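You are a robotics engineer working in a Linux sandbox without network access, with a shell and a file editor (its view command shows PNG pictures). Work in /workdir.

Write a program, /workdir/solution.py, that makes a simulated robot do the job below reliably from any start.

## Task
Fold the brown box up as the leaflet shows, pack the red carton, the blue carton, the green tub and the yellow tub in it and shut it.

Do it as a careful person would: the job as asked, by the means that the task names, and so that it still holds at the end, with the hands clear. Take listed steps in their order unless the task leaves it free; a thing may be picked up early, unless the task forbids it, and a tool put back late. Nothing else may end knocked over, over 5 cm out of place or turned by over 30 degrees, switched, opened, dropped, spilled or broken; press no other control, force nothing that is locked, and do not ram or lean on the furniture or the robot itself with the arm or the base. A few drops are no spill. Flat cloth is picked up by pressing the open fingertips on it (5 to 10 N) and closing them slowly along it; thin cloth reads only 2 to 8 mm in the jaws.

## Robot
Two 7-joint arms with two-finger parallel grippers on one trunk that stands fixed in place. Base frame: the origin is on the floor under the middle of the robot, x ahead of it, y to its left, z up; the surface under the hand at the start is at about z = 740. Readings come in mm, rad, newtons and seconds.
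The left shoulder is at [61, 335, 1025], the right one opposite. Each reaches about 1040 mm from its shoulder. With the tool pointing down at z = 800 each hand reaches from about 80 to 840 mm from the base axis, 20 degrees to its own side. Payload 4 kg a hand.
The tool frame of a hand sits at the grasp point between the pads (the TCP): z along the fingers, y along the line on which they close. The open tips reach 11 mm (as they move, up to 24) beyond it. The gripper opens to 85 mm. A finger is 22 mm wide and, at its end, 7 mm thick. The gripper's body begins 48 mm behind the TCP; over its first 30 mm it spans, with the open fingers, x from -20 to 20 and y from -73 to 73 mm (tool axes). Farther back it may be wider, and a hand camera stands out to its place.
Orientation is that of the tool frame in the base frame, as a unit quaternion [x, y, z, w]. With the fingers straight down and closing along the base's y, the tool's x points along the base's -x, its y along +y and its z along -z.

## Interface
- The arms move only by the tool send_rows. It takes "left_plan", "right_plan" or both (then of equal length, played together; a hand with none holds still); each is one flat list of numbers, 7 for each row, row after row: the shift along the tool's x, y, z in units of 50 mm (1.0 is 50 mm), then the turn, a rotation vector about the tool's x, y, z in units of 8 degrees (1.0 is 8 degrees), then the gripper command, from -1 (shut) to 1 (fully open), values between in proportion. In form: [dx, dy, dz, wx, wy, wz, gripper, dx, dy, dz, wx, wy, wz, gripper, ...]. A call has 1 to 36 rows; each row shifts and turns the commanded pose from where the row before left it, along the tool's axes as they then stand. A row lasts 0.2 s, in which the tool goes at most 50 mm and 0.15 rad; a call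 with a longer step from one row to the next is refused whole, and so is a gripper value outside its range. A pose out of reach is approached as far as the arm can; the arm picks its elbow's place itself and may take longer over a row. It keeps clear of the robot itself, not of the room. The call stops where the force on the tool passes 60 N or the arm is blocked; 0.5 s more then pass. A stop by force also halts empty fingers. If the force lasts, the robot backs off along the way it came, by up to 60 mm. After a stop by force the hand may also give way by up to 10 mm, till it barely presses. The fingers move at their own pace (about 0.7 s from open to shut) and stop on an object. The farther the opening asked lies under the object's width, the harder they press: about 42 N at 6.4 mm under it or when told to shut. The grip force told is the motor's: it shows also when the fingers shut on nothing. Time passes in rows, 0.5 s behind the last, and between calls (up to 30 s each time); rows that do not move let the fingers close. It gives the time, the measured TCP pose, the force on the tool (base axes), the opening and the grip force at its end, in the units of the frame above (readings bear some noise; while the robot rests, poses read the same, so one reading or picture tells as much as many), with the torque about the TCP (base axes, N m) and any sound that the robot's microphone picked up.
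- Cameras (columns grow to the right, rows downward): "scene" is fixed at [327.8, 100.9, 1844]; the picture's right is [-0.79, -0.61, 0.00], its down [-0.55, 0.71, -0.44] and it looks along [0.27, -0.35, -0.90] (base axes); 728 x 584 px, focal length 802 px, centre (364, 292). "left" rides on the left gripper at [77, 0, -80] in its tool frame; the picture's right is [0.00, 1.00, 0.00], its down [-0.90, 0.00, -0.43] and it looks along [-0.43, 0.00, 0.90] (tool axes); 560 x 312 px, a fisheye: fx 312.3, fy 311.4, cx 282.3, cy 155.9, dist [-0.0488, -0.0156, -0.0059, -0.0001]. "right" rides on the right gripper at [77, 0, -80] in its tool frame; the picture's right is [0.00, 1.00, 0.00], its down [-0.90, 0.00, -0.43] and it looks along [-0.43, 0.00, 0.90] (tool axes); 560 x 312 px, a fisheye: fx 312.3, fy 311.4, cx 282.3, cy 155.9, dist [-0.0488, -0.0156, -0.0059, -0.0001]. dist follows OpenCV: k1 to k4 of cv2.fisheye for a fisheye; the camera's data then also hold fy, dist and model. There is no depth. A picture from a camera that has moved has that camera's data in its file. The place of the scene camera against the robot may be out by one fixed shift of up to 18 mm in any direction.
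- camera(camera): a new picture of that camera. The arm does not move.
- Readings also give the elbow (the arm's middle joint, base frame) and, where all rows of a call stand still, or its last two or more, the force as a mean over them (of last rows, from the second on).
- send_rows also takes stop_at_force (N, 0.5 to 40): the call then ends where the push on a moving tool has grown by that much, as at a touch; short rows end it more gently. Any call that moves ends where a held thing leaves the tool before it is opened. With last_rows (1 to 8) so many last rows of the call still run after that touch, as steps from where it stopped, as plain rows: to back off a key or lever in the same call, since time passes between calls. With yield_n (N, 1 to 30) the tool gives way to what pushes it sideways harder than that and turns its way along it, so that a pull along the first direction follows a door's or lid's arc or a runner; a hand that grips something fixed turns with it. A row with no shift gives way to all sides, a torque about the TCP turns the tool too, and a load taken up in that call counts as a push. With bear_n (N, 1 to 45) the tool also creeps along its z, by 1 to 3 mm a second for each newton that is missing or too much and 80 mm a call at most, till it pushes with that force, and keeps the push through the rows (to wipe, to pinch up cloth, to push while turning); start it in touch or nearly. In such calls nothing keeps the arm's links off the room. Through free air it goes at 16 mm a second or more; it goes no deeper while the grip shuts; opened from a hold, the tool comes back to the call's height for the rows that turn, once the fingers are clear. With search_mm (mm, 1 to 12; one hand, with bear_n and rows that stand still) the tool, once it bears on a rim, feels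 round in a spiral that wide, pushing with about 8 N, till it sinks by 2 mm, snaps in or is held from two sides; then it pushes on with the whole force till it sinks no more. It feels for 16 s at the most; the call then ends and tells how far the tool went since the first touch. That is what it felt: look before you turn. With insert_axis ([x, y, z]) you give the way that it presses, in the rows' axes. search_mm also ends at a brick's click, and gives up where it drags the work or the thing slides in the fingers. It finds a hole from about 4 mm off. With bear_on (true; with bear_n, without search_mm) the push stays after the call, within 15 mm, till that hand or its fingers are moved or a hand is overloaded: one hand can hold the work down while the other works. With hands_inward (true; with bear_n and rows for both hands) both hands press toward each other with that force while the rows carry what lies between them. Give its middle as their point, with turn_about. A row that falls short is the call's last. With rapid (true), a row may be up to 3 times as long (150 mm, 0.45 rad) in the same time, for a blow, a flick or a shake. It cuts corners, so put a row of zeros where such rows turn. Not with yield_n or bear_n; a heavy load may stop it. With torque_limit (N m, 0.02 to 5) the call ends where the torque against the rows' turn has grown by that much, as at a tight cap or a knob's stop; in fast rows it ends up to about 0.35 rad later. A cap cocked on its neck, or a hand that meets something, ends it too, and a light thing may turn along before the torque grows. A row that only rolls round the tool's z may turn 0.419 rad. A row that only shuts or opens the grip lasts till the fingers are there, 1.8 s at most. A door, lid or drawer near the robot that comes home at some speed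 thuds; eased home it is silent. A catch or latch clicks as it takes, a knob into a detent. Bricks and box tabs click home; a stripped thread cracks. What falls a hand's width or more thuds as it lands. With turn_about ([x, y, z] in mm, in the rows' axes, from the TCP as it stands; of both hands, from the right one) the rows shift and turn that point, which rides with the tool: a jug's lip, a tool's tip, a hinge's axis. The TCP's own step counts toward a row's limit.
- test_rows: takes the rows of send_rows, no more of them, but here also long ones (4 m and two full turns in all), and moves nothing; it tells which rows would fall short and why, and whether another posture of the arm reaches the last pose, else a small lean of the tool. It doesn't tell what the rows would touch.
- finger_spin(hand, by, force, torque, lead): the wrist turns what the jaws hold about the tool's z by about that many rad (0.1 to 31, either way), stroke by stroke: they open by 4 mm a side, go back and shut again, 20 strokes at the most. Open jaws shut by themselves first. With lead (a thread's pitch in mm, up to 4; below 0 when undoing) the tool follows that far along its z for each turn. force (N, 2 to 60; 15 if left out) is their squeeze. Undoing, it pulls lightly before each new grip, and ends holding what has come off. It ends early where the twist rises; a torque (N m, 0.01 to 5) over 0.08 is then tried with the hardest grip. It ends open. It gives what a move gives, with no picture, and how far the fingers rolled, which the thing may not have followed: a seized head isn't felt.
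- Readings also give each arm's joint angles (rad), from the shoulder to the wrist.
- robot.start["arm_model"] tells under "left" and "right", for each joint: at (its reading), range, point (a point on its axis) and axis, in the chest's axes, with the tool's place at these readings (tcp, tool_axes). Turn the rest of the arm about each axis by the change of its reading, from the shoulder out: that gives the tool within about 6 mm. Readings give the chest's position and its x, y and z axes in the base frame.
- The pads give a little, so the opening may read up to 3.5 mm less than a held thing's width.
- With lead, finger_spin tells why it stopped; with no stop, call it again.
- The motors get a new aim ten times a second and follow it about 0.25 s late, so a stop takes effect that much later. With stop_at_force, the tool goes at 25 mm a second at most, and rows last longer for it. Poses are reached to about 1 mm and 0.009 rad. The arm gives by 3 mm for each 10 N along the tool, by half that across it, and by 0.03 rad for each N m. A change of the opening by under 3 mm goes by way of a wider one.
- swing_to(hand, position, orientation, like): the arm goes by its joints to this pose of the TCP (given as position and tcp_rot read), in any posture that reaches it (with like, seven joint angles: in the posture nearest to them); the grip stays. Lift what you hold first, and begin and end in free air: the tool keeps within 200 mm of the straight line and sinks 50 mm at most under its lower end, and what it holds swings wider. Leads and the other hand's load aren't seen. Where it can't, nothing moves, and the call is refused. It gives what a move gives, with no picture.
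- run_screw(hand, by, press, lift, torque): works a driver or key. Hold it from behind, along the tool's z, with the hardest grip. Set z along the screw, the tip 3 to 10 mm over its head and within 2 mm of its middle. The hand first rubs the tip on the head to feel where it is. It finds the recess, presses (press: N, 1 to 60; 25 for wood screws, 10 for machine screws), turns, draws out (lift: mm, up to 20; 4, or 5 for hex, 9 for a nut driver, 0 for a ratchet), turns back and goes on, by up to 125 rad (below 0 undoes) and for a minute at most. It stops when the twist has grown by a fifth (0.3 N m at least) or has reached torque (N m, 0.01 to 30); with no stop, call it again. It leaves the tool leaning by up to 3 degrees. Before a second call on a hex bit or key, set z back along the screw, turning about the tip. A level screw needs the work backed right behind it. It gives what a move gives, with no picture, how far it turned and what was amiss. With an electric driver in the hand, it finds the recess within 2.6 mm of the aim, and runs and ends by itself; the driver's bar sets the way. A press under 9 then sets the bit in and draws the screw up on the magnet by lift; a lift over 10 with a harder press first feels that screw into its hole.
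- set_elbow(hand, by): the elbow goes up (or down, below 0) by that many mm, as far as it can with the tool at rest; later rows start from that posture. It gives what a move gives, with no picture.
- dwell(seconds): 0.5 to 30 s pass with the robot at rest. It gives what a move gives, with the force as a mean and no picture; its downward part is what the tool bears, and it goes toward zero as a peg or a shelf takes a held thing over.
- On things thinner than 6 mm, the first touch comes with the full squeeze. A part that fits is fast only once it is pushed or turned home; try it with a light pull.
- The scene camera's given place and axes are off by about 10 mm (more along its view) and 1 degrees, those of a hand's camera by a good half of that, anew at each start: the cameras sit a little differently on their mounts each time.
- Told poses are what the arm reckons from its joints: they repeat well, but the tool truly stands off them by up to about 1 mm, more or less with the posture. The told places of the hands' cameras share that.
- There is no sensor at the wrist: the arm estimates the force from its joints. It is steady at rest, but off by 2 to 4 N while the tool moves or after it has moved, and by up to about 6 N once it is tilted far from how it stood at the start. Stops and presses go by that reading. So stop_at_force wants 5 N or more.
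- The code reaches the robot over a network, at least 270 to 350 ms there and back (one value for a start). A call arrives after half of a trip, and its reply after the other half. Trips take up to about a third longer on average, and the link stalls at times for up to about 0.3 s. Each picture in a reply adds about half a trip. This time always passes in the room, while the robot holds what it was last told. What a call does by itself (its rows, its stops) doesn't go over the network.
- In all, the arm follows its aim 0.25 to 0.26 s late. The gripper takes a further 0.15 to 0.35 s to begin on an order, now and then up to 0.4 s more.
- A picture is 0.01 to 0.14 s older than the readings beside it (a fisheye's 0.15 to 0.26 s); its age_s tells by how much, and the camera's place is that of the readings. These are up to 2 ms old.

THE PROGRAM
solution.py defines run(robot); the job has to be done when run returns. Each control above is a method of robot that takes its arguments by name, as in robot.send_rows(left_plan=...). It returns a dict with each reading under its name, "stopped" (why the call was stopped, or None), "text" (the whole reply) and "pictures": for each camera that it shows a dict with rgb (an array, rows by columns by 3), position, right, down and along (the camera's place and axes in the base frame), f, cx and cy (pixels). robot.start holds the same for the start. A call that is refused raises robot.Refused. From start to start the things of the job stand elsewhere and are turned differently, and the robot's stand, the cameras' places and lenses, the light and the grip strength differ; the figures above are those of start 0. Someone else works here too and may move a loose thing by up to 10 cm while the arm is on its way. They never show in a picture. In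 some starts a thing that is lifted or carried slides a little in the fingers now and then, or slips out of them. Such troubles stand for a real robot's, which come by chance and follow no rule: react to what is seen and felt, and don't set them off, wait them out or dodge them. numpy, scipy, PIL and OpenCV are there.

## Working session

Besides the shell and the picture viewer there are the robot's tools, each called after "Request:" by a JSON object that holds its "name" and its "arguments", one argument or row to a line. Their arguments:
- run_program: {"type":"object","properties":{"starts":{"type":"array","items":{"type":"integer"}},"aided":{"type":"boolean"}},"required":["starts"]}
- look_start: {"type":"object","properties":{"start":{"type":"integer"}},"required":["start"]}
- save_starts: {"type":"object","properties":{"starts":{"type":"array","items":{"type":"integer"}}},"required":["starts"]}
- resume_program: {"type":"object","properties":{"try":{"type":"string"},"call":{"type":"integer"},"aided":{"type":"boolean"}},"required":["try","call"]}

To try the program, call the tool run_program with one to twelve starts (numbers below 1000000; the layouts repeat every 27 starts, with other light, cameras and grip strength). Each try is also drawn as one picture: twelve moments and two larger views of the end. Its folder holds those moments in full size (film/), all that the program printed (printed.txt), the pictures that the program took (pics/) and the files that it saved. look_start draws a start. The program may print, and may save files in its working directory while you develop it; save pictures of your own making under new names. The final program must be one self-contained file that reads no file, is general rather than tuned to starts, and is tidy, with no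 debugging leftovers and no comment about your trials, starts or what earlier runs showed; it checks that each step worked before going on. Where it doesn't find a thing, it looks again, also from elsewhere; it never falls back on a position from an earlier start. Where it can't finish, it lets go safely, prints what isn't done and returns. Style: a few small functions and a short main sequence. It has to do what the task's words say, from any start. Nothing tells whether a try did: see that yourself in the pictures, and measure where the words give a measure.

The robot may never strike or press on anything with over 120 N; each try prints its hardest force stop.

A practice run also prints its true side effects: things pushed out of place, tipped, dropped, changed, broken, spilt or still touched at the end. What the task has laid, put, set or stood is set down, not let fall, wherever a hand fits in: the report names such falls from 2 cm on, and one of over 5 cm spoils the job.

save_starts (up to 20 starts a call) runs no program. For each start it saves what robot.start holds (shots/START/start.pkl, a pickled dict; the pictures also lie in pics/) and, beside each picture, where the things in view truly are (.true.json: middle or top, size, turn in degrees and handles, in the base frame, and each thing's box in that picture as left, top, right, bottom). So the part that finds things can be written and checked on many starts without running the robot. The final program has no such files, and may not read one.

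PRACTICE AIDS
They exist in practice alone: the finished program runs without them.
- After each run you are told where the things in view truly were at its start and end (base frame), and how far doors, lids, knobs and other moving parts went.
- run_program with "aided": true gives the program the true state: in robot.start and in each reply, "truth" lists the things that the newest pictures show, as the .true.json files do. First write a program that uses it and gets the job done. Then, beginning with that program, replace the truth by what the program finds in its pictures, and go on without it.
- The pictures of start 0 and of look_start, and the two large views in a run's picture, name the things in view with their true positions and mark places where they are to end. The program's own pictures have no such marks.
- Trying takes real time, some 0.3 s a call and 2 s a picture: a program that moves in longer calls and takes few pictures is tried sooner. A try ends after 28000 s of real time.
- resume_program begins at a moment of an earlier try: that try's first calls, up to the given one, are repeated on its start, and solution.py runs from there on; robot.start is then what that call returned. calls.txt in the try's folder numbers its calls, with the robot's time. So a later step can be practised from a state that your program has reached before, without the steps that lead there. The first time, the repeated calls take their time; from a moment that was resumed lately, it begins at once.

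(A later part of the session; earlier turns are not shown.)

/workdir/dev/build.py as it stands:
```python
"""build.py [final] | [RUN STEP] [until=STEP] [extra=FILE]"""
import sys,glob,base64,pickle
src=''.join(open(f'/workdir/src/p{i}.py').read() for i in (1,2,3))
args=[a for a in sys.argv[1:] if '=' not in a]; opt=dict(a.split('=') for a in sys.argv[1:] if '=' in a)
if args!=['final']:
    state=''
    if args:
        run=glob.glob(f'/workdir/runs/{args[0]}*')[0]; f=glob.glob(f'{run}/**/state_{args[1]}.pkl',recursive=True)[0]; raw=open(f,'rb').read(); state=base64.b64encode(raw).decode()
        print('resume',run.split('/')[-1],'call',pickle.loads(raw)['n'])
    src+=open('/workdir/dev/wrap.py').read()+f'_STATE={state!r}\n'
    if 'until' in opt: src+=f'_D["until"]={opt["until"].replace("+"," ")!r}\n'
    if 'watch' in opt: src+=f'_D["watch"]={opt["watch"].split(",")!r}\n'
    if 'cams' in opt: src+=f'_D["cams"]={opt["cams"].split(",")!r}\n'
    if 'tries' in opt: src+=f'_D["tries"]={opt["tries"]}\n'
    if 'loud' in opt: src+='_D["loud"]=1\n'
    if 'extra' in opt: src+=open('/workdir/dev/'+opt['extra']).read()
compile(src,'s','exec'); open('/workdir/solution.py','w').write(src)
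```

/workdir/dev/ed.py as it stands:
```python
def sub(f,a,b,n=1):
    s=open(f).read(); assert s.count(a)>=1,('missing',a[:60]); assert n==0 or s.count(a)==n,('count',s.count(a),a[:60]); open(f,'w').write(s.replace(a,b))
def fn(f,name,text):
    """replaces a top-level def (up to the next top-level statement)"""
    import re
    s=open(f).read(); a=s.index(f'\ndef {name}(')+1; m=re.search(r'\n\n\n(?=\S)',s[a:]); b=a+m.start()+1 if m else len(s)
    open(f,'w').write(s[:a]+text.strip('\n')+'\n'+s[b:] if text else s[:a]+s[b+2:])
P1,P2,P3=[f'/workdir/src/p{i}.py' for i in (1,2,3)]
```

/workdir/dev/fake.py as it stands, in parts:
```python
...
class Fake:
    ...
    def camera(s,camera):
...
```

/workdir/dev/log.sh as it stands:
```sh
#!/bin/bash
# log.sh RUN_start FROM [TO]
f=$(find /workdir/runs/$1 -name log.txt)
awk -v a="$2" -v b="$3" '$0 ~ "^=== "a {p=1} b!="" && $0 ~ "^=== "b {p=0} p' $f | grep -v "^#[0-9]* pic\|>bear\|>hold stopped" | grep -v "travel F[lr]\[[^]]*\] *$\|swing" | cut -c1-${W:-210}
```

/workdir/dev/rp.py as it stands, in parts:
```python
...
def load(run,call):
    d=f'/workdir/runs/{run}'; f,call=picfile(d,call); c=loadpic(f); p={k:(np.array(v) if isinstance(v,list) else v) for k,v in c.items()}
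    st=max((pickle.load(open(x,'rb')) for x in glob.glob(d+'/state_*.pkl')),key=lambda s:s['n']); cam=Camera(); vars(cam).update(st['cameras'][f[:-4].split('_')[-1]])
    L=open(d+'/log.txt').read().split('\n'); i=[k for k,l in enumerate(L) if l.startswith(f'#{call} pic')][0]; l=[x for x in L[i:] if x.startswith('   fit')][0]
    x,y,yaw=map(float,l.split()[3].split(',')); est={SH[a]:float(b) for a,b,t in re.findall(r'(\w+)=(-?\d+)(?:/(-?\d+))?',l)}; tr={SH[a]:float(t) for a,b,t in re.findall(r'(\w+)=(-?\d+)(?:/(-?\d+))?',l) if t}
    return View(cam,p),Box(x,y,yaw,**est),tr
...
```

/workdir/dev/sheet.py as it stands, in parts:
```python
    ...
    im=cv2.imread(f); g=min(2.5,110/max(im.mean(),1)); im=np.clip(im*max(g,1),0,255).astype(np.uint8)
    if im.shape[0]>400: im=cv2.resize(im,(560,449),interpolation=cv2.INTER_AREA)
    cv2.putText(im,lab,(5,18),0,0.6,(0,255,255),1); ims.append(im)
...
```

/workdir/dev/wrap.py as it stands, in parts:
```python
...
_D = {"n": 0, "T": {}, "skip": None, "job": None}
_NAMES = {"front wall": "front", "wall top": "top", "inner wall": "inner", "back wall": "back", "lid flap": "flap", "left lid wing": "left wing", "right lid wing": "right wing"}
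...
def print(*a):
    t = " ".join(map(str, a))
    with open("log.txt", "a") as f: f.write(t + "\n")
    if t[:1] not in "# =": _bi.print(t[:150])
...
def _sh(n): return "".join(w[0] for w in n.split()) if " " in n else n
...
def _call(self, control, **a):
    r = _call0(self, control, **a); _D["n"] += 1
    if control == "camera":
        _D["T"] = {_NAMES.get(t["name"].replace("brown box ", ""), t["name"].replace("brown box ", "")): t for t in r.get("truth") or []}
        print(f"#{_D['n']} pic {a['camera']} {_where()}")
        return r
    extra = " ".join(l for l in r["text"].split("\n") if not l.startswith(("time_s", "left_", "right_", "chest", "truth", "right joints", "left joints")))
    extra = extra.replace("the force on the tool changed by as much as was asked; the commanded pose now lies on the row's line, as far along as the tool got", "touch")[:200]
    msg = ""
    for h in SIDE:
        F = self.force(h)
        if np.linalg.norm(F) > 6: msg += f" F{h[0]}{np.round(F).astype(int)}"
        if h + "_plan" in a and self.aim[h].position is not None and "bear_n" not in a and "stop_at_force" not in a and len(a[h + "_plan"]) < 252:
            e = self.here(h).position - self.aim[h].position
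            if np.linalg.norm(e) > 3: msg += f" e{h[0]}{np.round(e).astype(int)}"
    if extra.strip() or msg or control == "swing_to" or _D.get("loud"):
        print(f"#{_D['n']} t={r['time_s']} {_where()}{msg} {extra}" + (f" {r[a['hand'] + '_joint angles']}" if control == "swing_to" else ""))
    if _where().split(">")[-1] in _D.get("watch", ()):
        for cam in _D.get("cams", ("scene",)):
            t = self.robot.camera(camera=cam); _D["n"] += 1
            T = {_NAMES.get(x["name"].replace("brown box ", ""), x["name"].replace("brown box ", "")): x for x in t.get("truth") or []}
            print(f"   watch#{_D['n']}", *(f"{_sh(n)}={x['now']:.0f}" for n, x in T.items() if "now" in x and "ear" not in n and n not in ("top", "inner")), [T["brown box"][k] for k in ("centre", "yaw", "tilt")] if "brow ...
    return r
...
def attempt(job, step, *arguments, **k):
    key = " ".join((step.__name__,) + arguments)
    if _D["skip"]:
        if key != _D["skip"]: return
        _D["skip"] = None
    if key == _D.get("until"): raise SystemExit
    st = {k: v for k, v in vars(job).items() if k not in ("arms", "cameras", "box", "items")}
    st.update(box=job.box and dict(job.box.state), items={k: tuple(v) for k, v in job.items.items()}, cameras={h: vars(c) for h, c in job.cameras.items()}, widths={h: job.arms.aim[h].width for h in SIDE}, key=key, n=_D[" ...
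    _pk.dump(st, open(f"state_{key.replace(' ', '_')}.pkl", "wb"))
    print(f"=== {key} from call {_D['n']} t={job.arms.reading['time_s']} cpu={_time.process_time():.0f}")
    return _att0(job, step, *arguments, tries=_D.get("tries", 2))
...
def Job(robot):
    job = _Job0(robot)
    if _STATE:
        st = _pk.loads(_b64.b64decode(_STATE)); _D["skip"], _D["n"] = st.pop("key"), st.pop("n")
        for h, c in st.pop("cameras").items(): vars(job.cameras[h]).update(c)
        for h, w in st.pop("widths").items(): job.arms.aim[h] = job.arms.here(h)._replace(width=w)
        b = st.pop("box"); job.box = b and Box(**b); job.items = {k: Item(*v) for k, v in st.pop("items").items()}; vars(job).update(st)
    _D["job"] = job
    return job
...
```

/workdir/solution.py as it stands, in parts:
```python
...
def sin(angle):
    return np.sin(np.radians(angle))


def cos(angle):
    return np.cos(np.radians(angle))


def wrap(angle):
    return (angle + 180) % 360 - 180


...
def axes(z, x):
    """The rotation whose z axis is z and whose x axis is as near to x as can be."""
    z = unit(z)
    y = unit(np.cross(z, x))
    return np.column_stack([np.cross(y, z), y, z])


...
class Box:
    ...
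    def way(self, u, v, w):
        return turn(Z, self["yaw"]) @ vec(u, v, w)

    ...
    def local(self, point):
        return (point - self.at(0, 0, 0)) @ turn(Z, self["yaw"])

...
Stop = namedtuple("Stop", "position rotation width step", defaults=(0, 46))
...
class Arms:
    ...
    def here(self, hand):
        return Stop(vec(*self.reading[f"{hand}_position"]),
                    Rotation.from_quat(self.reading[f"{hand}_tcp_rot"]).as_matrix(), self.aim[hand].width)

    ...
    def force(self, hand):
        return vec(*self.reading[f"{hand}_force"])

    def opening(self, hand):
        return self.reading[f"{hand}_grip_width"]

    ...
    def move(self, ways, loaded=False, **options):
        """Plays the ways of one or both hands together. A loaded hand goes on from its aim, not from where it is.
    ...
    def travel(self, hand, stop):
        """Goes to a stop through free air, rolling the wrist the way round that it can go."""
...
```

```bash
cd /workdir && for s in 1 7; do echo "#### $s"; dev/log.sh 056_start$s raise_front; done; for s in 0 20 21; do echo "#### $s"; dev/log.sh 056_start$s raise_front fold_wing; done
```

```text
#### 1
=== raise_front from call 160 t=417.8 cpu=5
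   fit 0.96 box 462.3,-152.4,270.2 err 0.3,-0.4,0.2 front=2/-0 ls=90/90 lfe=78/83 lbe=81/85 rs=90/89 rfe=84/83 rbe=84/86
#164 t=430.4 raise_front Fl[-4  6  2] Fr[-2 -1 41] 
#165 t=435.5 raise_front Fr[-1 -1 41] 
   fit 0.94 box 463.6,-156.3,271.6 err 1.6,-1.3,0.6 front=43/44 ls=90/88 lfe=78/84 lbe=81/85 rs=90/87 rfe=84/84 rbe=84/86
=== lock_front from call 167 t=437.1 cpu=5
   fit 0.96 box 463.3,-156.1,271.6 err 1.3,-1.1,0.6 front=44/44 ls=90/88 lfe=78/84 lbe=81/85 rs=90/87 rfe=84/84 rbe=84/86
#171 t=449.6 lock_front>roll_inner_wall Fr[ 0 -1 40] 
#172 t=451.0 lock_front>roll_inner_wall Fl[ 3 -3  7] el[5 0 4] Fr[ 0  0 40] 
#174 t=456.1 lock_front>lift_off Fl[-1  6 30] er[ -3  -2 -22] 
#176 t=465.0 lock_front>pinch_wall Fl[-2  4 30] Fr[-1 -2 16] er[ 0 -1  6] 
#177 t=467.6 lock_front>pinch_wall Fl[-2  4 30] 
#179 t=472.3 lock_front>lift_off el[ -5   1 -18] 
   fit 0.95 box 442.9,-155.6,272.8 err -0.1,-1.6,0.8 front=-11/52 top=90/58 inner=90/50 ls=90/90 lfe=78/88 lbe=81/85 rs=90/90 rfe=84/88 rbe=84/85
lock_front : the front wall sprang open
#188 t=489.8 survey>look>travel er[ 2 -2 -2] 
   fit 0.89 box 441.4,-154.1,272.3 err -1.6,-0.1,0.3 front=-11/52 top=90/58 inner=90/50 ls=90/90 lfe=78/88 lbe=81/85 rs=90/90 rfe=84/88 rbe=84/85
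   fit 0.95 box 443.4,-154.8,272.7 err 0.4,-0.8,0.7 front=51/52 top=90/57 inner=90/50 ls=90/90 lfe=78/88 lbe=81/85 rs=90/90 rfe=84/88 rbe=84/85
#198 t=514.8 lock_front>roll_inner_wall Fr[-2 -1 41] 
#199 t=516.2 lock_front>roll_inner_wall Fr[-2  0 41] 
#201 t=520.5 lock_front>lift_off Fl[-4  9 30] er[ -3  -2 -20] 
#203 t=529.4 lock_front>pinch_wall Fl[-2  6 31] Fr[ 3 -2 12] er[3 0 4] 
#204 t=532.1 lock_front>pinch_wall Fl[-2  6 31] 
#206 t=536.8 lock_front>lift_off el[ -3   1 -18] 
   fit 0.93 box 444.6,-154.9,274.1 err -1.4,-0.9,0.1 front=13/16 top=90/61 inner=90/50 ls=90/91 lfe=78/84 lbe=81/85 rs=90/90 rfe=84/83 rbe=84/85
lock_front : the front wall sprang open
Not finished: lock_front  failed 2 times; the steps after it are not done.
end t= 550.5 calls 214
#### 7
=== raise_front from call 123 t=309.7 cpu=4
   fit 0.94 box 455.4,-162.5,-86.3 err -1.6,1.5,-0.3 front=2/0 ls=90/89 lfe=84/83 lbe=84/86 rs=90/88 rfe=84/84 rbe=84/85
#127 t=322.1 raise_front Fl[-3  9  4] Fr[ 0  0 41] 
#128 t=327.9 raise_front Fr[-1  1 41] 
   fit 0.96 box 455.8,-165.2,-85.1 err -1.2,0.8,-0.1 front=42/42 ls=90/88 lfe=84/84 lbe=84/86 rs=90/87 rfe=84/84 rbe=84/85
=== lock_front from call 130 t=329.6 cpu=4
   fit 0.96 box 455.8,-165.1,-85.1 err -1.2,0.9,-0.1 front=43/42 ls=90/88 lfe=84/84 lbe=84/86 rs=90/87 rfe=84/84 rbe=84/85
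#134 t=342.6 lock_front>roll_inner_wall Fl[ 3 -1  6] Fr[-2 -1 41] 
#135 t=344.0 lock_front>roll_inner_wall Fl[ 5 -1  8] el[6 0 5] Fr[-2 -1 41] 
#137 t=348.3 lock_front>lift_off Fl[ 0  5 29] er[ -4   0 -22] 
#139 t=356.9 lock_front>pinch_wall Fl[ 0  5 28] Fr[ 2 -1 15] er[ 2 -1  5] 
#140 t=359.6 lock_front>pinch_wall Fl[-1  4 29] 
#142 t=364.1 lock_front>lift_off el[ -6   1 -18] 
   fit 0.96 box 434.2,-166.5,-84.6 err -1.8,-0.5,0.4 front=-12/52 top=90/57 inner=90/45 ls=90/90 lfe=84/88 lbe=84/86 rs=90/90 rfe=84/88 rbe=84/85
lock_front : the front wall sprang open
   fit 0.94 box 435.3,-165.0,-84.9 err -0.7,1.0,0.1 front=-12/52 top=90/57 inner=90/45 ls=90/90 lfe=84/88 lbe=84/86 rs=90/90 rfe=84/88 rbe=84/85
   fit 0.99 box 434.2,-165.5,-84.8 err -1.8,0.5,0.2 front=53/52 top=90/57 inner=90/45 ls=90/90 lfe=84/88 lbe=84/86 rs=90/90 rfe=84/88 rbe=84/85
#161 t=404.7 lock_front>roll_inner_wall Fr[-2  3 42] 
#162 t=406.1 lock_front>roll_inner_wall el[0 0 3] Fr[-2  3 42] 
#164 t=411.1 lock_front>lift_off Fl[-4  6 31] er[ -3  -2 -21] 
#166 t=418.7 lock_front>pinch_wall Fl[ 1  6 30] Fr[-10  -9  17] er[-8 -5  4] 
#167 t=420.8 lock_front>pinch_wall Fl[ 0  5 30] er[ -2  -2 -66] stopped in row 7 (right hand): the held thing left the tool; the commanded pose is now the measured one
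lock_front : stopped in row 7 (right hand): the held thing left the tool; the commanded pose is now the measured one
Not finished: lock_front  failed 2 times; the steps after it are not done.
#168 t=424.0 stand_back>stand_back Fl[ 0  5 29] 
#170 t=428.8 stand_back>stand_back Fl[ 0  5 29] 
#171 t=432.6 stand_back>stand_back el[ -5   0 -20] 
end t= 436.2 calls 173
#### 0
=== raise_front from call 124 t=304.3 cpu=4
   fit 0.97 box 517.9,-160.5,-86.0 err 0.9,2.5,1.0 front=1/-0 ls=90/89 lfe=84/85 lbe=84/88 rs=90/88 rfe=87/85 rbe=87/87
#128 t=316.6 raise_front Fl[-2  6  3] Fr[-1 -1 41] 
#129 t=321.8 raise_front Fr[-1 -1 40] 
   fit 1.00 box 518.7,-163.2,-84.8 err 1.7,1.8,1.2 front=45/45 ls=90/88 lfe=84/85 lbe=84/88 rs=90/88 rfe=87/85 rbe=87/87
=== lock_front from call 131 t=323.4 cpu=4
   fit 1.00 box 518.9,-163.1,-84.7 err 1.9,1.9,1.3 front=45/45 ls=90/88 lfe=84/85 lbe=84/88 rs=90/88 rfe=87/85 rbe=87/87
#135 t=335.7 lock_front>roll_inner_wall Fr[-1 -1 42] 
#136 t=337.1 lock_front>roll_inner_wall Fl[5 0 7] el[5 0 4] Fr[-1 -1 42] 
#138 t=342.1 lock_front>lift_off Fl[-2  8 31] er[ -5   0 -25] 
#140 t=351.4 lock_front>pinch_wall Fl[ 0  5 28] Fr[-5 -1 16] er[-3 -1  6] 
#141 t=354.1 lock_front>pinch_wall Fl[ 0  6 29] 
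#143 t=358.6 lock_front>lift_off el[ -4   1 -19] 
   fit 1.00 box 517.7,-163.3,-84.4 err 1.7,1.7,0.6 front=90/90 top=90/80 inner=90/99 ls=90/91 lfe=84/90 lbe=84/88 rs=90/91 rfe=87/90 rbe=87/87
#147 t=369.4 lock_front>press_down heard: click, click
#### 20
=== raise_front from call 152 t=387.6 cpu=5
   fit 0.97 box 455.6,-154.2,-86.8 err -1.4,0.8,0.2 ls=90/89 lfe=81/83 lbe=84/86 rs=90/89 rfe=81/82 rbe=84/84
#156 t=400.0 raise_front Fl[-4 10  3] Fr[-3  1 42] 
#157 t=405.0 raise_front Fr[-3  1 41] 
   fit 0.97 box 456.6,-157.8,-85.6 err -0.4,0.2,0.4 front=44/42 ls=90/87 lfe=81/83 lbe=84/86 rs=90/87 rfe=81/83 rbe=84/84
=== lock_front from call 159 t=406.6 cpu=5
   fit 0.99 box 456.1,-158.3,-85.5 err -0.9,-0.3,0.5 front=44/42 ls=90/87 lfe=81/83 lbe=84/86 rs=90/87 rfe=81/83 rbe=84/84
#163 t=418.7 lock_front>roll_inner_wall Fl[3 2 8] Fr[-2  1 41] 
#164 t=420.1 lock_front>roll_inner_wall Fl[ 4  2 11] el[6 0 5] Fr[-2  1 41] 
#166 t=425.1 lock_front>lift_off Fl[-1  6 30] er[ -4  -1 -22] 
#168 t=434.6 lock_front>pinch_wall Fl[-1  7 30] Fr[-1 -1 16] er[-2 -1  7] 
#169 t=437.2 lock_front>pinch_wall Fl[-2  7 32] 
#171 t=442.4 lock_front>lift_off el[ -5   1 -17] 
   fit 0.98 box 453.6,-158.2,-86.0 err -0.4,0.8,-0.0 front=91/90 top=90/80 inner=90/99 ls=90/91 lfe=81/90 lbe=84/86 rs=90/91 rfe=81/90 rbe=84/84
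#175 t=452.4 lock_front>press_down heard: click, click
#### 21
=== raise_front from call 156 t=412.4 cpu=4
#157 t=413.9 raise_front>look>travel el[ 46  15 -13] Fr[-6 -3 41] left hand out of reach, approached as far as the arm can: row 1 (row 1: the arm would meet the other arm; short by 13.0 mm and 0.0 rad)
raise_front : a pose was out of reach
#158 t=415.3 stand_back>stand_back Fr[-6 -3 42] 
#160 t=419.3 stand_back>stand_back Fr[-6 -3 41] 
#161 t=422.3 stand_back>stand_back er[ -3   1 -21] 
   fit 0.99 box 459.0,-152.1,270.7 err 1.0,0.9,-0.3 ls=90/89 lfe=81/82 lbe=87/87 rs=90/89 rfe=81/84 rbe=81/85
   fit 0.96 box 458.9,-151.6,271.6 err 0.9,1.4,0.6 front=2/0 ls=90/89 lfe=81/82 lbe=87/87 rs=90/89 rfe=81/84 rbe=81/85
#174 t=452.2 raise_front Fl[-4  8  1] Fr[ 0  0 41] 
#175 t=457.2 raise_front Fr[ 0  0 41] 
   fit 0.96 box 459.6,-154.7,273.0 err 0.6,1.3,1.0 front=45/44 ls=90/87 lfe=81/84 lbe=87/87 rs=90/88 rfe=81/85 rbe=81/84
=== lock_front from call 177 t=458.8 cpu=5
   fit 0.96 box 458.7,-154.7,273.0 err -0.3,1.3,1.0 front=45/44 ls=90/87 lfe=81/84 lbe=87/87 rs=90/88 rfe=81/85 rbe=81/84
#181 t=470.9 lock_front>roll_inner_wall Fl[2 0 7] Fr[-2 -1 42] 
#182 t=472.3 lock_front>roll_inner_wall Fl[ 3  2 10] el[6 0 5] Fr[-2 -1 42] 
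#184 t=477.2 lock_front>lift_off Fl[ 0  6 30] er[ -4   0 -21] 
#186 t=487.3 lock_front>pinch_wall Fl[ 0  5 30] Fr[-4  1 16] er[-2  0  6] 
#187 t=489.9 lock_front>pinch_wall Fl[-1  6 32] 
#189 t=494.3 lock_front>lift_off el[ -5   1 -18] 
   fit 0.98 box 456.4,-155.3,273.0 err -0.6,0.7,1.0 front=90/90 top=90/80 inner=90/99 ls=90/91 lfe=81/90 lbe=87/87 rs=90/90 rfe=81/90 rbe=81/84
#193 t=504.1 lock_front>press_down heard: click, click
```

```bash
cd /workdir && for s in 20 21; do echo "#### $s"; W=330 dev/log.sh 056_start$s shut; done
```

```text
#### 20
=== shut from call 287 t=712.7 cpu=7
   fit 0.98 box 453.9,-151.9,-88.7 err -0.1,1.1,0.3 front=91 top=90/92 inner=90 back=28/27 lid=12/15 flap=55/53 ls=90/91 lfe=81 lbe=84/86 lw=99/101 rs=90/90 rfe=81 rbe=84/84 rw=99/101
   watch#292 front=89 ls=91 rs=90 back=27 flap=53 rw=101 [[454.0, -153.0, 741.0], -89.0, 0]
   watch#295 flap=53 front=89 lid=39 rw=101 ls=91 lw=101 rs=90 back=90 [[453.0, -153.0, 741.0], -89.0, 0]
   watch#297 flap=52 front=89 lid=71 rw=101 lw=101 ls=91 rs=90 back=90 [[454.0, -153.0, 741.0], -89.0, 0]
#298 t=750.4 shut>tuck_flap el[ -5 -67 -44] left hand out of reach, approached as far as the arm can: row 9 (row 9: joint 4, 7 at its end (1 is at the shoulder); short by 38.0 mm and 0.0 rad)
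   watch#299 flap=52 front=89 lid=71 rw=101 rs=90 lw=101 ls=91 back=90 [[454.0, -153.0, 741.0], -89.0, 0]
shut : a pose was out of reach
   fit 0.33 box 353.7,-153.0,-90.2 err -100.3,0.0,-1.2 front=91 top=90/92 inner=90 back=28/47 lid=12/38 flap=55/52 ls=90/91 lfe=81 lbe=84/87 lw=99/101 rs=90/90 rfe=81 rbe=84/87 rw=99/101
   fit 0.41 box 361.1,-155.2,-90.0 err -92.9,-2.2,-1.0 front=91/89 top=90/92 inner=90/87 back=28 lid=12/38 flap=55/52 ls=90 lfe=81 lbe=84 lw=99/101 rs=90/90 rfe=81 rbe=84 rw=99/101
   fit 0.57 box 453.6,-151.4,-90.2 err -0.4,1.6,-1.2 front=91/89 top=90/92 inner=90/87 back=28 lid=12/38 flap=55/52 ls=90/91 lfe=81 lbe=84 lw=99/101 rs=90/90 rfe=81 rbe=84/87 rw=99/101
   fit 0.44 box 382.5,-153.0,-89.8 err -71.5,-0.0,-0.8 front=91 top=90/92 inner=90 back=25/47 lid=30/38 flap=55/52 ls=90/91 lfe=81 lbe=84/87 lw=99/101 rs=90/90 rfe=81 rbe=84/87 rw=99/101
   fit 0.43 box 360.5,-154.8,-90.3 err -93.5,-1.8,-1.3 front=91/89 top=90/92 inner=90/87 back=48 lid=-11/38 flap=55/52 ls=90 lfe=81 lbe=84 lw=99/101 rs=90/90 rfe=81 rbe=84 rw=99/101
   fit 0.93 box 453.2,-151.2,-89.3 err -0.8,1.8,-0.3 front=91/89 top=90/92 inner=90/87 back=44 lid=40/38 flap=55/52 ls=90/91 lfe=81 lbe=84 lw=99/101 rs=90/90 rfe=81 rbe=84/87 rw=99/101
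   watch#320 front=89 ls=91 flap=52 rs=90 lid=38 rw=101 back=47 [[454.0, -153.0, 741.0], -89.0, 0]
   watch#323 flap=52 front=89 lid=70 rw=101 lw=101 ls=90 rs=90 back=90 [[454.0, -153.0, 741.0], -89.0, 0]
   watch#325 flap=52 front=89 lid=71 rw=101 lw=101 ls=90 rs=90 back=90 [[454.0, -153.0, 741.0], -89.0, 0]
#326 t=825.4 shut>tuck_flap el[ -7 -67 -42] left hand out of reach, approached as far as the arm can: row 9 (row 9: joint 4, 7 at its end (1 is at the shoulder); short by 38.0 mm and 0.0 rad)
   watch#327 flap=52 front=89 lid=71 rw=101 rs=90 lw=101 ls=90 back=90 [[454.0, -153.0, 741.0], -89.0, 0]
shut : a pose was out of reach
Not finished: shut  failed 2 times; the steps after it are not done.
end t= 851.9 calls 333
#### 21
=== shut from call 305 t=767.2 cpu=7
   fit 0.98 box 457.1,-149.9,270.1 err 1.1,0.1,0.1 front=90 top=90/89 inner=90 back=27/26 lid=14/16 flap=55/52 ls=90/90 lfe=81 lbe=87/87 lw=102/101 rs=90/90 rfe=81 rbe=81/85 rw=99/101
   watch#310 front=89 ls=90 rs=90 back=26 flap=52 rw=101 [[456.0, -150.0, 741.0], -90.0, 0]
   watch#313 flap=52 front=89 lid=39 rw=101 ls=90 lw=101 rs=90 back=90 [[454.0, -150.0, 741.0], -90.0, 0]
   watch#315 flap=41 front=89 lid=71 rw=101 lw=101 ls=90 rs=90 back=90 [[457.0, -151.0, 741.0], -93.0, 0]
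#316 t=804.9 shut>tuck_flap el[ -7 -65 -42] left hand out of reach, approached as far as the arm can: row 9 (row 9: joint 4 at its end (1 is at the shoulder); short by 36.0 mm and 0.0 rad)
   watch#317 flap=41 front=89 lid=71 rw=101 rs=90 lw=101 ls=90 back=90 [[457.0, -151.0, 741.0], -93.0, 0]
shut : a pose was out of reach
   fit 0.14 box 358.9,-138.4,252.0 err -98.1,13.6,-16.0 front=90 top=90/89 inner=90 back=27/48 lid=14/39 flap=55/53 ls=90/90 lfe=81 lbe=87/87 lw=102/101 rs=90/90 rfe=81 rbe=81/87 rw=99/101
   fit 0.31 box 359.8,-148.8,267.4 err -97.2,3.2,-0.6 front=90/89 top=90/89 inner=90/90 back=27 lid=14/39 flap=55/53 ls=90 lfe=81 lbe=87 lw=102/101 rs=90/90 rfe=81 rbe=81/87 rw=99/101
   fit 0.36 box 376.9,-147.5,267.1 err -80.1,4.5,-0.9 front=90/89 top=90/89 inner=90/90 back=27 lid=14/39 flap=55/53 ls=90/90 lfe=81 lbe=87/87 lw=102/101 rs=90/90 rfe=81 rbe=81 rw=99/101
shut : the box was not found
Not finished: shut  failed 2 times; the steps after it are not done.
end t= 849.5 calls 335
```

```bash
cd /workdir && ls runs/056_start7/film && python3 dev/sheet.py 056_start7 131 143 f8 f9 f10 f11 && grep -n "pic" runs/056_start7/log.txt | tail -12
```

```text
00_0s.png
01_33s.png
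02_53s.png
03_76s.png
04_94s.png
05_121s.png
06_146s.png
07_195s.png
08_239s.png
09_302s.png
10_362s.png
11_436s.pngTraceback (most recent call last):
  File "/workdir/dev/sheet.py", line 21, in <module>
    cv2.imwrite('/workdir/v/a.png',np.vstack(rows))
                                   ~~~~~~~~~^^^^^^
    return _nx.concatenate(arrs, 0, dtype=dtype, casting=casting)
           ~~~~~~~~~~~~~~~^^^^^^^^^^^^^^^^^^^^^^^^^^^^^^^^^^^^^^^
ValueError: all the input array dimensions except for the concatenation axis must match exactly, but along dimension 1, the array at index 0 has size 1760 and the array at index 1 has size 1920
```

View /workdir/v/a.png

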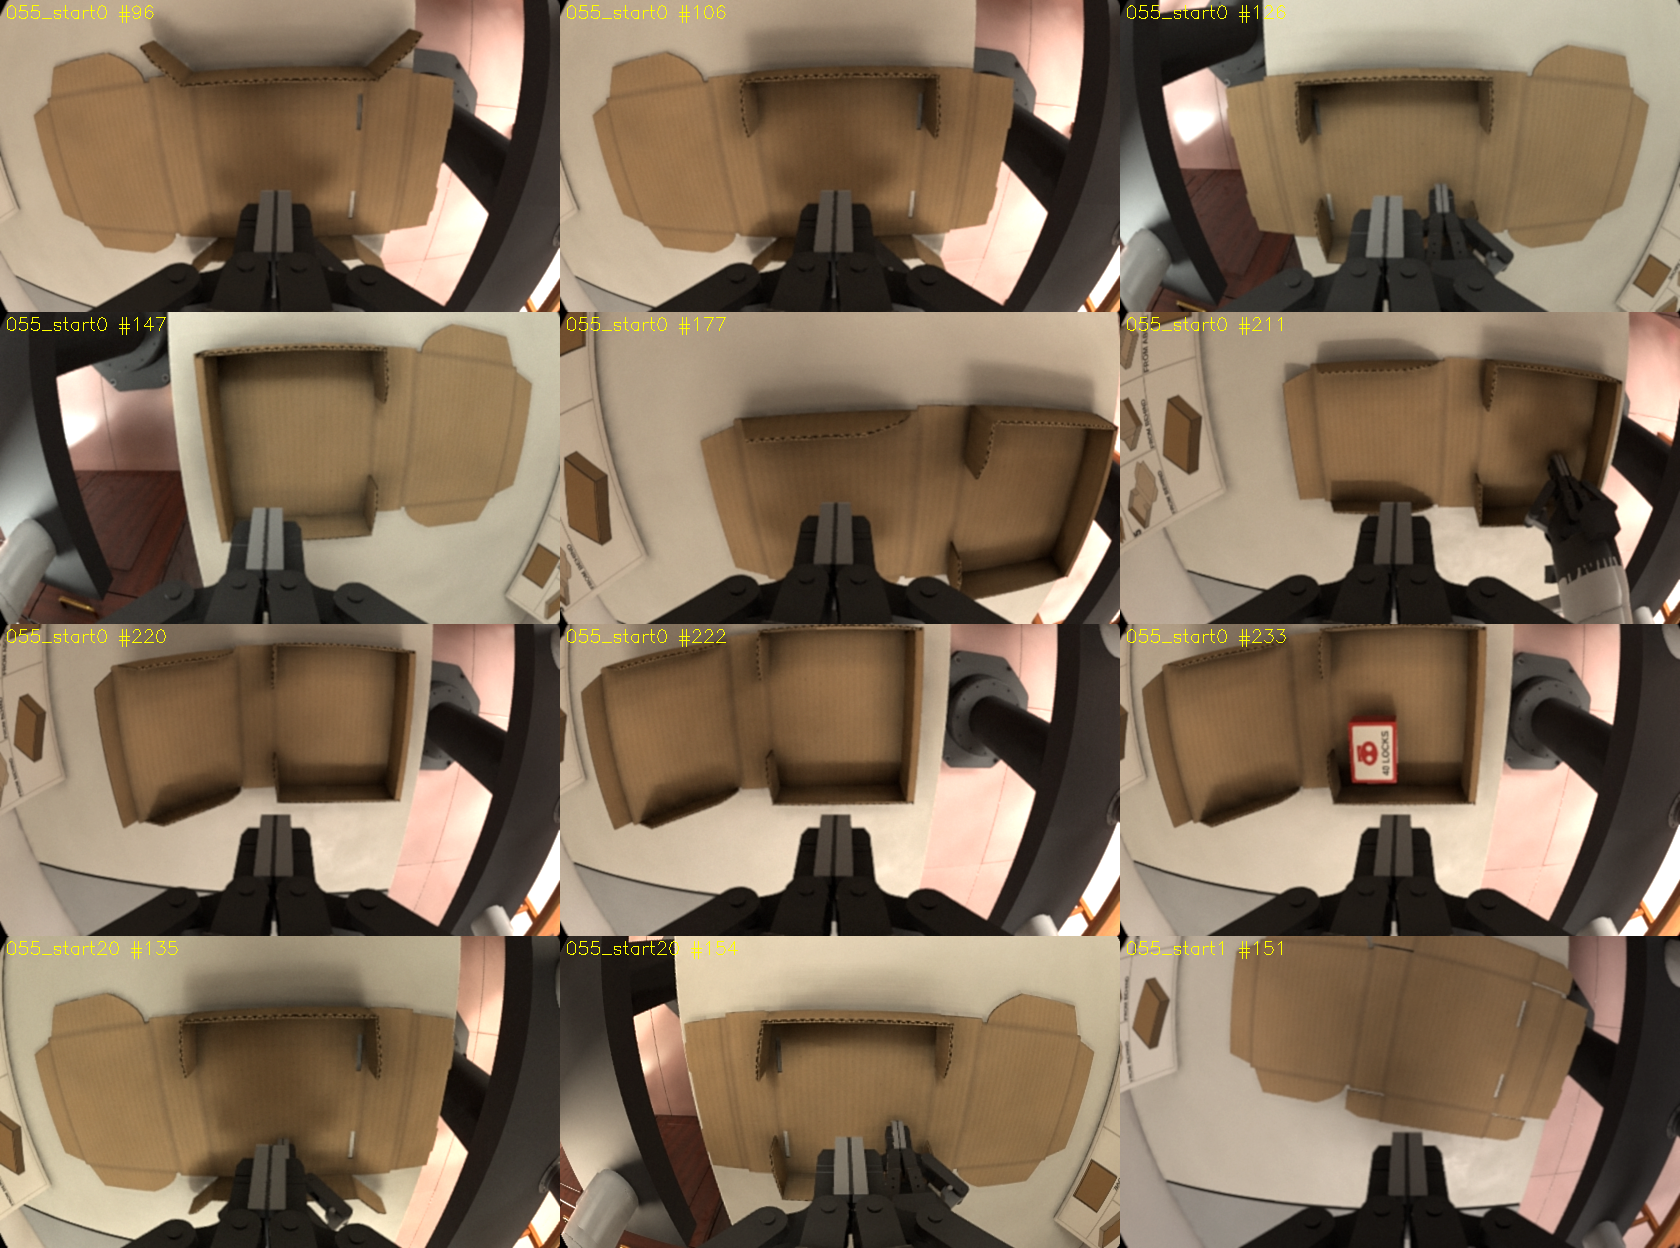

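```bash
cd /workdir && python3 - <<'E'
import sys; sys.path.insert(0,'dev')
from ed import *
sub('/workdir/dev/sheet.py',"if im.shape[0]>400: im=cv2.resize(im,(560,449),interpolation=cv2.INTER_AREA)","if im.shape[1]!=560: im=cv2.resize(im,(560,im.shape[0]*560//im.shape[1]),interpolation=cv2.INTER_AREA)")
E
python3 dev/sheet.py 056_start7 131 144 f10 f11 && grep -n "pic" runs/056_start7/log.txt | tail -12
```

```text
69:#90 pic right fold_ears>look>see
78:#96 pic right fold_ears>look>see
87:#102 pic right fold_ears>look>see
97:#111 pic left fold_ears>look>see
106:#117 pic left fold_ears>look>see
115:#123 pic left fold_ears>look>see
121:#125 pic left raise_front>look>see
127:#130 pic left raise_front>look>see
131:#132 pic left lock_front>look>see
143:#144 pic left lock_front>look>see
148:#152 pic right survey>look>see
154:#159 pic left lock_front>look>see
```

View /workdir/v/a.png

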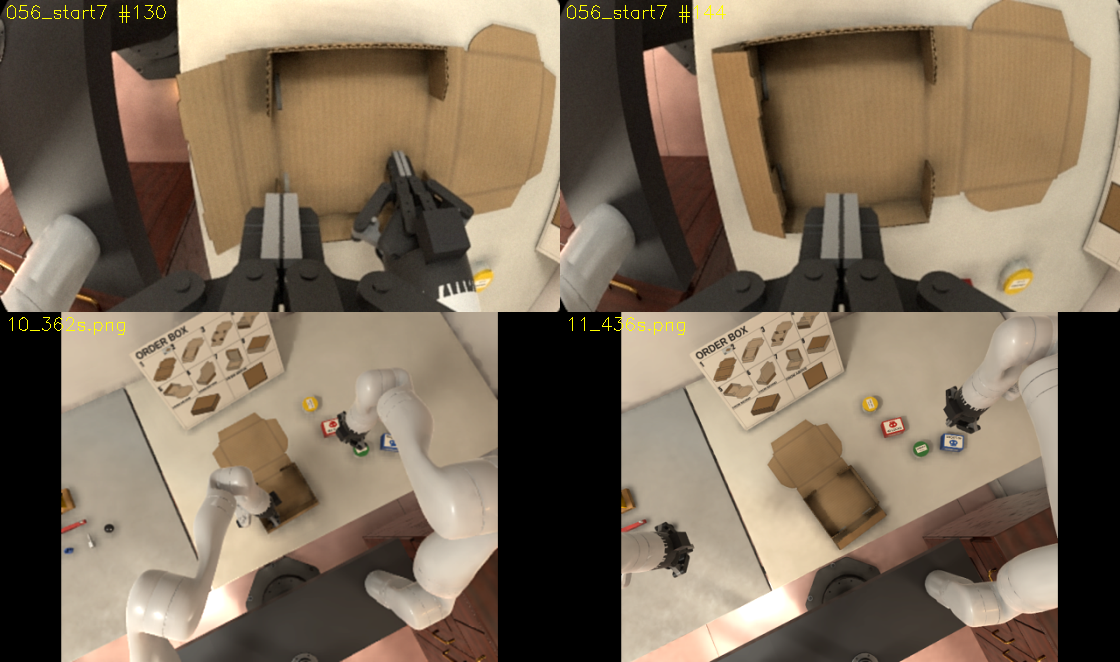

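```bash
cd /workdir && python3 - <<'E'
import sys; sys.path.insert(0,'dev')
from ed import *
W='/workdir/dev/wrap.py'
sub(W,'''*(f"{_sh(n)}={x['now']:.0f}" for n, x in T.items() if "now" in x and "ear" not in n and n not in ("top", "inner"))''','''*(f"{_sh(n)}={T[n]['now']:.0f}" for n in _D.get("show", ("back", "lid", "flap", "left wing", "right wing")) if n in T)''')
sub(W,'''    if _STATE:
        st = _pk.loads(_b64.b64decode(_STATE)); _D''','''    if _STATE:
        sts = [_pk.loads(_b64.b64decode(s)) for s in _STATE]
        st = min(sts, key=lambda s: abs(s.get("t", 0) - robot.start["time_s"])); st.pop("t", 0); _D''')
sub(W,'key=key, n=_D["n"])','key=key, n=_D["n"], t=job.arms.reading["time_s"])')
open('/workdir/dev/build.py','w').write('''"""build.py [final] | [RUN STEP]... [until=STEP] [extra=FILE]"""
import sys,glob,base64,pickle,re
src=''.join(open(f'/workdir/src/p{i}.py').read() for i in (1,2,3))
args=[a for a in sys.argv[1:] if '=' not in a]; opt=dict(a.split('=') for a in sys.argv[1:] if '=' in a)
if args!=['final']:
    state=[]
    for r,step in zip(args[::2],args[1::2]):
        run=f'/workdir/runs/{r}'; st=pickle.load(open(f'{run}/state_{step}.pkl','rb'))
        if 't' not in st: st['t']=float(re.search(r'^=== '+st['key']+r' from call \\d+ t=([\\d.]+)',open(run+'/log.txt').read(),re.M)[1])
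        state.append(base64.b64encode(pickle.dumps(st)).decode()); print('resume',r,'call',st['n'],'t',st['t'])
    src+=open('/workdir/dev/wrap.py').read()+f'_STATE={state!r}\\n'
    if 'until' in opt: src+=f'_D["until"]={opt["until"].replace("+"," ")!r}\\n'
    for k in ('watch','cams','show'):
        if k in opt: src+=f'_D["{k}"]={opt[k].replace("+"," ").split(",")!r}\\n'
    if 'tries' in opt: src+=f'_D["tries"]={opt["tries"]}\\n'
    if 'loud' in opt: src+='_D["loud"]=1\\n'
    if 'extra' in opt: src+=open('/workdir/dev/'+opt['extra']).read()
compile(src,'s','exec'); open('/workdir/solution.py','w').write(src)
''')
E
cat > dev/x_lock.py <<'E'

def _w(job, tag):
    T = {}
    for cam in ("scene", "left", "right"):
        t = job.arms.robot.camera(camera=cam); _D["n"] += 1
        T.update({_NAMES.get(x["name"].replace("brown box ", ""), x["name"].replace("brown box ", "")): x for x in t.get("truth") or []})
    a = job.arms
    print(f"   {tag} #{_D['n']}", *(f"{_sh(n)}={T[n]['now']:.1f}" for n in ("front", "top", "inner", "left front ear", "right front ear") if n in T), [T["brown box"][k] for k in ("centre", "yaw", "tilt")] if "brown box" in T else "", "open", a.opening("right"), "L", job.box.local(a.here("left").position + 23.6 * a.here("left").rotation[:, 2]), "R", job.box.local(a.here("right").position + 23.6 * a.here("right").rotation[:, 2]), a.force("left"), a.force("right"))
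E
cat > dev/x1.py <<'E'
exec(open("/workdir/dev/x_lock.py").read()) if 0 else None
E
cat dev/x_lock.py > dev/x1.py; cat >> dev/x1.py <<'E'
def pinch_wall(job):
    box = job.box
    rotation = axes(box.way(-sin(8), 0, -cos(8)), box.way(1, 0, 0))
    def at(v, w, width, step):
        return Stop(box.at(40, v, w) - 24 * rotation[:, 2], rotation, width, step)
    _w(job, "before")
    job.arms.travel("right", at(-76, 90, 66, 46))
    job.arms.move({"right": [at(-76, 30, 66, 20), at(-76, 7, 66, 8)]})
    _w(job, "down")
    job.arms.move({"right": [at(-76, 7, width, 8) for width in (40, 28, 16, 0) for _ in range(3)]}, loaded=True)
    _w(job, "pinched")
    job.arms.move({"right": [at(-77, 3, 0, 2)] * 3}, loaded=True)
    _w(job, "pushed")
    job.arms.move({"right": [at(-78, 7, 40, 8)] * 4}, loaded=True)
    _w(job, "opened")
    job.arms.move({"right": [at(-78, 90, 40, 20)]}, loaded=True)
    _w(job, "up")
E
python3 dev/build.py 056_start7 lock_front 056_start1 lock_front until=fold_wing+right tries=1 extra=x1.py
```

```text
resume 056_start7 call 130 t 329.6
resume 056_start1 call 167 t 437.1
```

Request:
{"name": "resume_program", "arguments": {
  "try": "056_start7",
  "call": 130,
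  "aided": true
}}

```text
start 7: the program ran to its end; ended at 386 s after 37 calls; force stops 0; side effects: none; picture: runs/057_start7/film.png
truly, at the start (base frame, mm): brown box middle [475.0, -253.0, 741.0], turned -70.0 degrees; red carton middle [609.0, 52.0, 756.0], turned -59.0 degrees; brown box inside top [476.0, -252.0, 743.0], turned -70.0 degrees; blue carton middle [408.0, 12.0, 756.0], turned 131.0 degrees; green tub middle [485.0, -487.0, 756.0], turned -94.0 degrees; yellow tub middle [708.0, -405.0, 756.0], turned 173.0 degrees; brown box right side middle [514.0, -365.0, 741.0], turned to 0.0 degrees (shut 90.0, open 0.0); brown box right front ear middle [414.0, -401.0, 741.0], turned to -0.0 degrees (shut 90.0, open 0.0); brown box right back ear middle [612.0, -330.0, 741.0], turned to 0.0 degrees (shut 90.0, open 0.0); brown box left side middle [435.0, -140.0, 741.0], turned to 0.0 degrees (shut 90.0, open 0.0); brown box left front ear middle [334.0, -176.0, 741.0], turned to -0.0 degrees (shut 90.0, open 0.0); brown box left back ear middle [532.0, -106.0, 741.0], turned to 0.0 degrees (shut 90.0, open 0.0); brown box front wall middle [376.0, -288.0, 741.0], turned to -0.0 degrees (shut 90.0, open 0.0); brown box wall top middle [352.0, -296.0, 741.0], turned to -0.0 degrees (shut 90.0, open 0.0); brown box inner wall middle [328.0, -305.0, 741.0], turned to 0.0 degrees (shut 90.0, open 0.0); brown box back wall middle [573.0, -218.0, 741.0], turned to -0.0 degrees (shut 90.0, open 0.0)
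truly, at the end (base frame, mm): brown box middle [454.0, -167.0, 742.0], turned -86.0 degrees; red carton middle [599.0, -440.0, 756.0], turned -101.0 degrees; brown box inside top [456.0, -167.0, 743.0], turned -86.0 degrees; blue carton middle [460.0, -600.0, 756.0], turned 57.0 degrees; green tub middle [485.0, -487.0, 756.0], turned -94.0 degrees; yellow tub middle [708.0, -405.0, 756.0], turned 173.0 degrees; brown box wall top middle [376.0, -173.0, 787.0], turned to 90.1 degrees (shut 90.0, open 0.0); brown box inner wall middle [379.0, -172.0, 764.0], turned to 89.0 degrees (shut 90.0, open 0.0); brown box front wall middle [372.0, -173.0, 764.0], turned to 89.4 degrees (shut 90.0, open 0.0); brown box left side middle [447.0, -71.0, 764.0], turned to 90.5 degrees (shut 90.0, open 0.0); brown box right side middle [461.0, -263.0, 764.0], turned to 90.5 degrees (shut 90.0, open 0.0); brown box left back ear middle [528.0, -91.0, 764.0], turned to 86.3 degrees (shut 90.0, open 0.0); brown box right back ear middle [539.0, -232.0, 764.0], turned to 85.3 degrees (shut 90.0, open 0.0); brown box back wall middle [558.0, -160.0, 742.0], turned to -0.0 degrees (shut 90.0, open 0.0); brown box right lid wing middle [667.0, -261.0, 742.0], turned to 0.1 degrees (shut 90.0, open 0.0); brown box lid middle [657.0, -153.0, 741.0], turned to 0.0 degrees (shut 90.0, open 0.0)
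truly, parts that move: brown box right side turns from 90 (shut) to 0 (open) degrees: 0 at the start, 0 to 161.7 on the way, 90.5 at the end; brown box right front ear turns from 90 (shut) to 0 (open) degrees: -0 at the start, -78.9 to 150.4 on the way, 89.6 at the end; brown box right back ear turns from 90 (shut) to 0 (open) degrees: 0 at the start, -78.8 to 153.9 on the way, 85.3 at the end; brown box left side turns from 90 (shut) to 0 (open) degrees: 0 at the start, 0 to 161.4 on the way, 90.5 at the end; brown box left front ear turns from 90 (shut) to 0 (open) degrees: -0 at the start, -78.9 to 151.1 on the way, 89.6 at the end; brown box left back ear turns from 90 (shut) to 0 (open) degrees: 0 at the start, -78.9 to 156 on the way, 86.3 at the end; brown box front wall turns from 90 (shut) to 0 (open) degrees: -0 at the start, -0 to 90.5 on the way, 89.4 at the end; brown box wall top turns from 90 (shut) to 0 (open) degrees: -0 at the start, -0 to 98.1 on the way, 90.1 at the end
end t= 386.2 calls 167
```

```bash
cd /workdir && dev/log.sh 057_start7 lock_front; cat runs/056_start7/calls.txt | sed -n 128,146p; cat runs/056_start0/calls.txt | sed -n 130,146p
```

```text
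=== lock_front from call 130 t=329.9 cpu=1
   fit 0.95 box 455.2,-164.8,-85.1 err -1.8,1.2,-0.1 front=43/42 ls=90/88 lfe=84/84 lbe=84/86 rs=90/87 rfe=84/84 rbe=84/85
#134 t=342.6 lock_front>roll_inner_wall Fl[ 4 -2  6] Fr[-3 -1 41] 
#135 t=344.1 lock_front>roll_inner_wall Fl[ 5 -2  9] el[6 1 5] Fr[-3 -1 41] 
#137 t=348.4 lock_front>lift_off Fl[ 1  5 30] er[ -5   0 -22] 
   before #140 front=89.7 top=97.8 inner=58.2 lfe=89.6 rfe=89.6 [[458.0, -166.0, 741.0], -85.0, 0] open 0.0 L [-43.6 -48.    4.8] R [23.6 46.6 84.6] [ 0.9  5.3 30.5] [ 2.2 -0.1  0.1]
#142 t=353.9 lock_front>pinch_wall Fl[ 0  4 31] 
   down #145 front=89.3 top=97.7 inner=58.3 rfe=89.6 [[457.0, -166.0, 741.0], -85.0, 0] open 66.0 L [-43.3 -48.    4.8] R [ 40.2 -76.8   6.6] [ 0.5  4.5 30.9] [ 0.1 -0.4  0.7]
#146 t=360.3 lock_front>pinch_wall Fl[ 0  3 30] 
   pinched #149 front=88.9 top=75.4 inner=94.2 rfe=89.6 [[456.0, -168.0, 741.0], -86.0, 0] open 18.0 L [-42.5 -48.5   4.8] R [ 40.6 -74.8   9.2] [ 0.2  3.3 29.8] [3.  0.6 2.8]
#150 t=364.1 lock_front>pinch_wall Fl[ 1  4 29] Fr[ 0 -1 14] er[-1  0  5] 
   pushed #153 front=90.0 top=76.8 inner=103.6 rfe=89.6 [[456.0, -168.0, 741.0], -86.0, 0] open 9.6 L [-42.5 -48.4   4.8] R [ 40.5 -78.4   8.5] [ 0.7  3.6 29.4] [ 0.3 -0.9 14.5]
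#154 t=367.0 lock_front>pinch_wall Fl[ 0  4 30] 
   opened #157 front=89.5 top=79.6 inner=99.4 rfe=89.6 [[456.0, -168.0, 741.0], -86.0, 0] open 40.3 L [-42.4 -48.3   4.8] R [ 39.8 -78.5   7. ] [ 0.2  3.6 30. ] [ 1.1  1.8 -0.7]
#158 t=370.2 lock_front>pinch_wall Fl[ 0  4 30] 
   up #161 front=89.5 top=80.0 inner=98.9 rfe=89.6 [[456.0, -168.0, 741.0], -86.0, 0] open 40.3 L [-42.3 -48.4   4.8] R [ 39.5 -78.   90.2] [-0.5  4.  29.9] [ 0.8  1.1 -0.5]
#163 t=376.2 lock_front>lift_off el[ -6   2 -18] 
   fit 0.98 box 451.9,-166.5,-85.9 err -2.1,0.5,0.1 front=90/89 top=90/80 inner=90/99 ls=90/90 lfe=84 lbe=84/86 rs=90/90 rfe=84 rbe=84/85
#167 t=386.2 lock_front>press_down heard: click, click
end t= 386.2 calls 167
128 327.9 s send_rows
129 329.6 s send_rows
130 329.9 s camera
131 332.1 s send_rows
132 332.5 s camera
133 334.5 s send_rows
134 342.6 s send_rows
135 344.0 s send_rows
136 346.0 s send_rows
137 348.3 s send_rows
138 349.9 s send_rows
139 356.9 s send_rows
140 359.6 s send_rows
141 361.8 s send_rows
142 364.1 s send_rows
143 365.6 s send_rows
144 366.0 s camera
145 367.6 s send_rows
146 371.7 s swing_to
130 323.4 s send_rows
131 323.7 s camera
132 325.2 s send_rows
133 325.6 s camera
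134 327.7 s send_rows
135 335.7 s send_rows
136 337.1 s send_rows
137 339.2 s send_rows
138 342.1 s send_rows
139 343.8 s send_rows
140 351.4 s send_rows
141 354.1 s send_rows
142 356.4 s send_rows
143 358.6 s send_rows
144 360.3 s send_rows
145 360.6 s camera
146 363.2 s send_rows
```

```bash
cd /workdir && cat dev/x_lock.py > dev/x1.py; cat >> dev/x1.py <<'E'
def pinch_wall(job):
    box = job.box
    rotation = axes(box.way(-sin(8), 0, -cos(8)), box.way(1, 0, 0))
    def at(v, w, width, step):
        return Stop(box.at(40, v, w) - 24 * rotation[:, 2], rotation, width, step)
    job.arms.travel("right", at(-76, 90, 66, 46))
    job.arms.move({"right": [at(-76, 30, 66, 20), at(-76, 7, 66, 8)] + [at(-76, 7, 40, 8)] * 3})
    for width, w in ((28, 9), (22, 12), (16, 14), (0, 14), (0, 14)):
        job.arms.move({"right": [at(-77, w, width, 8)] * 2}, loaded=True)
        _w(job, f"pinched {width}")
    job.arms.move({"right": [at(-77, 3, 0, 2)] * 3}, loaded=True)
    _w(job, "pushed")
    job.arms.move({"right": [at(-78, 7, 40, 8)] * 4 + [at(-78, 90, 40, 20)]}, loaded=True)
    _w(job, "up")
E
python3 dev/build.py 056_start7 lock_front 056_start1 lock_front until=fold_wing+right tries=1 extra=x1.py
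```

```text
resume 056_start7 call 130 t 329.6
resume 056_start1 call 167 t 437.1
```

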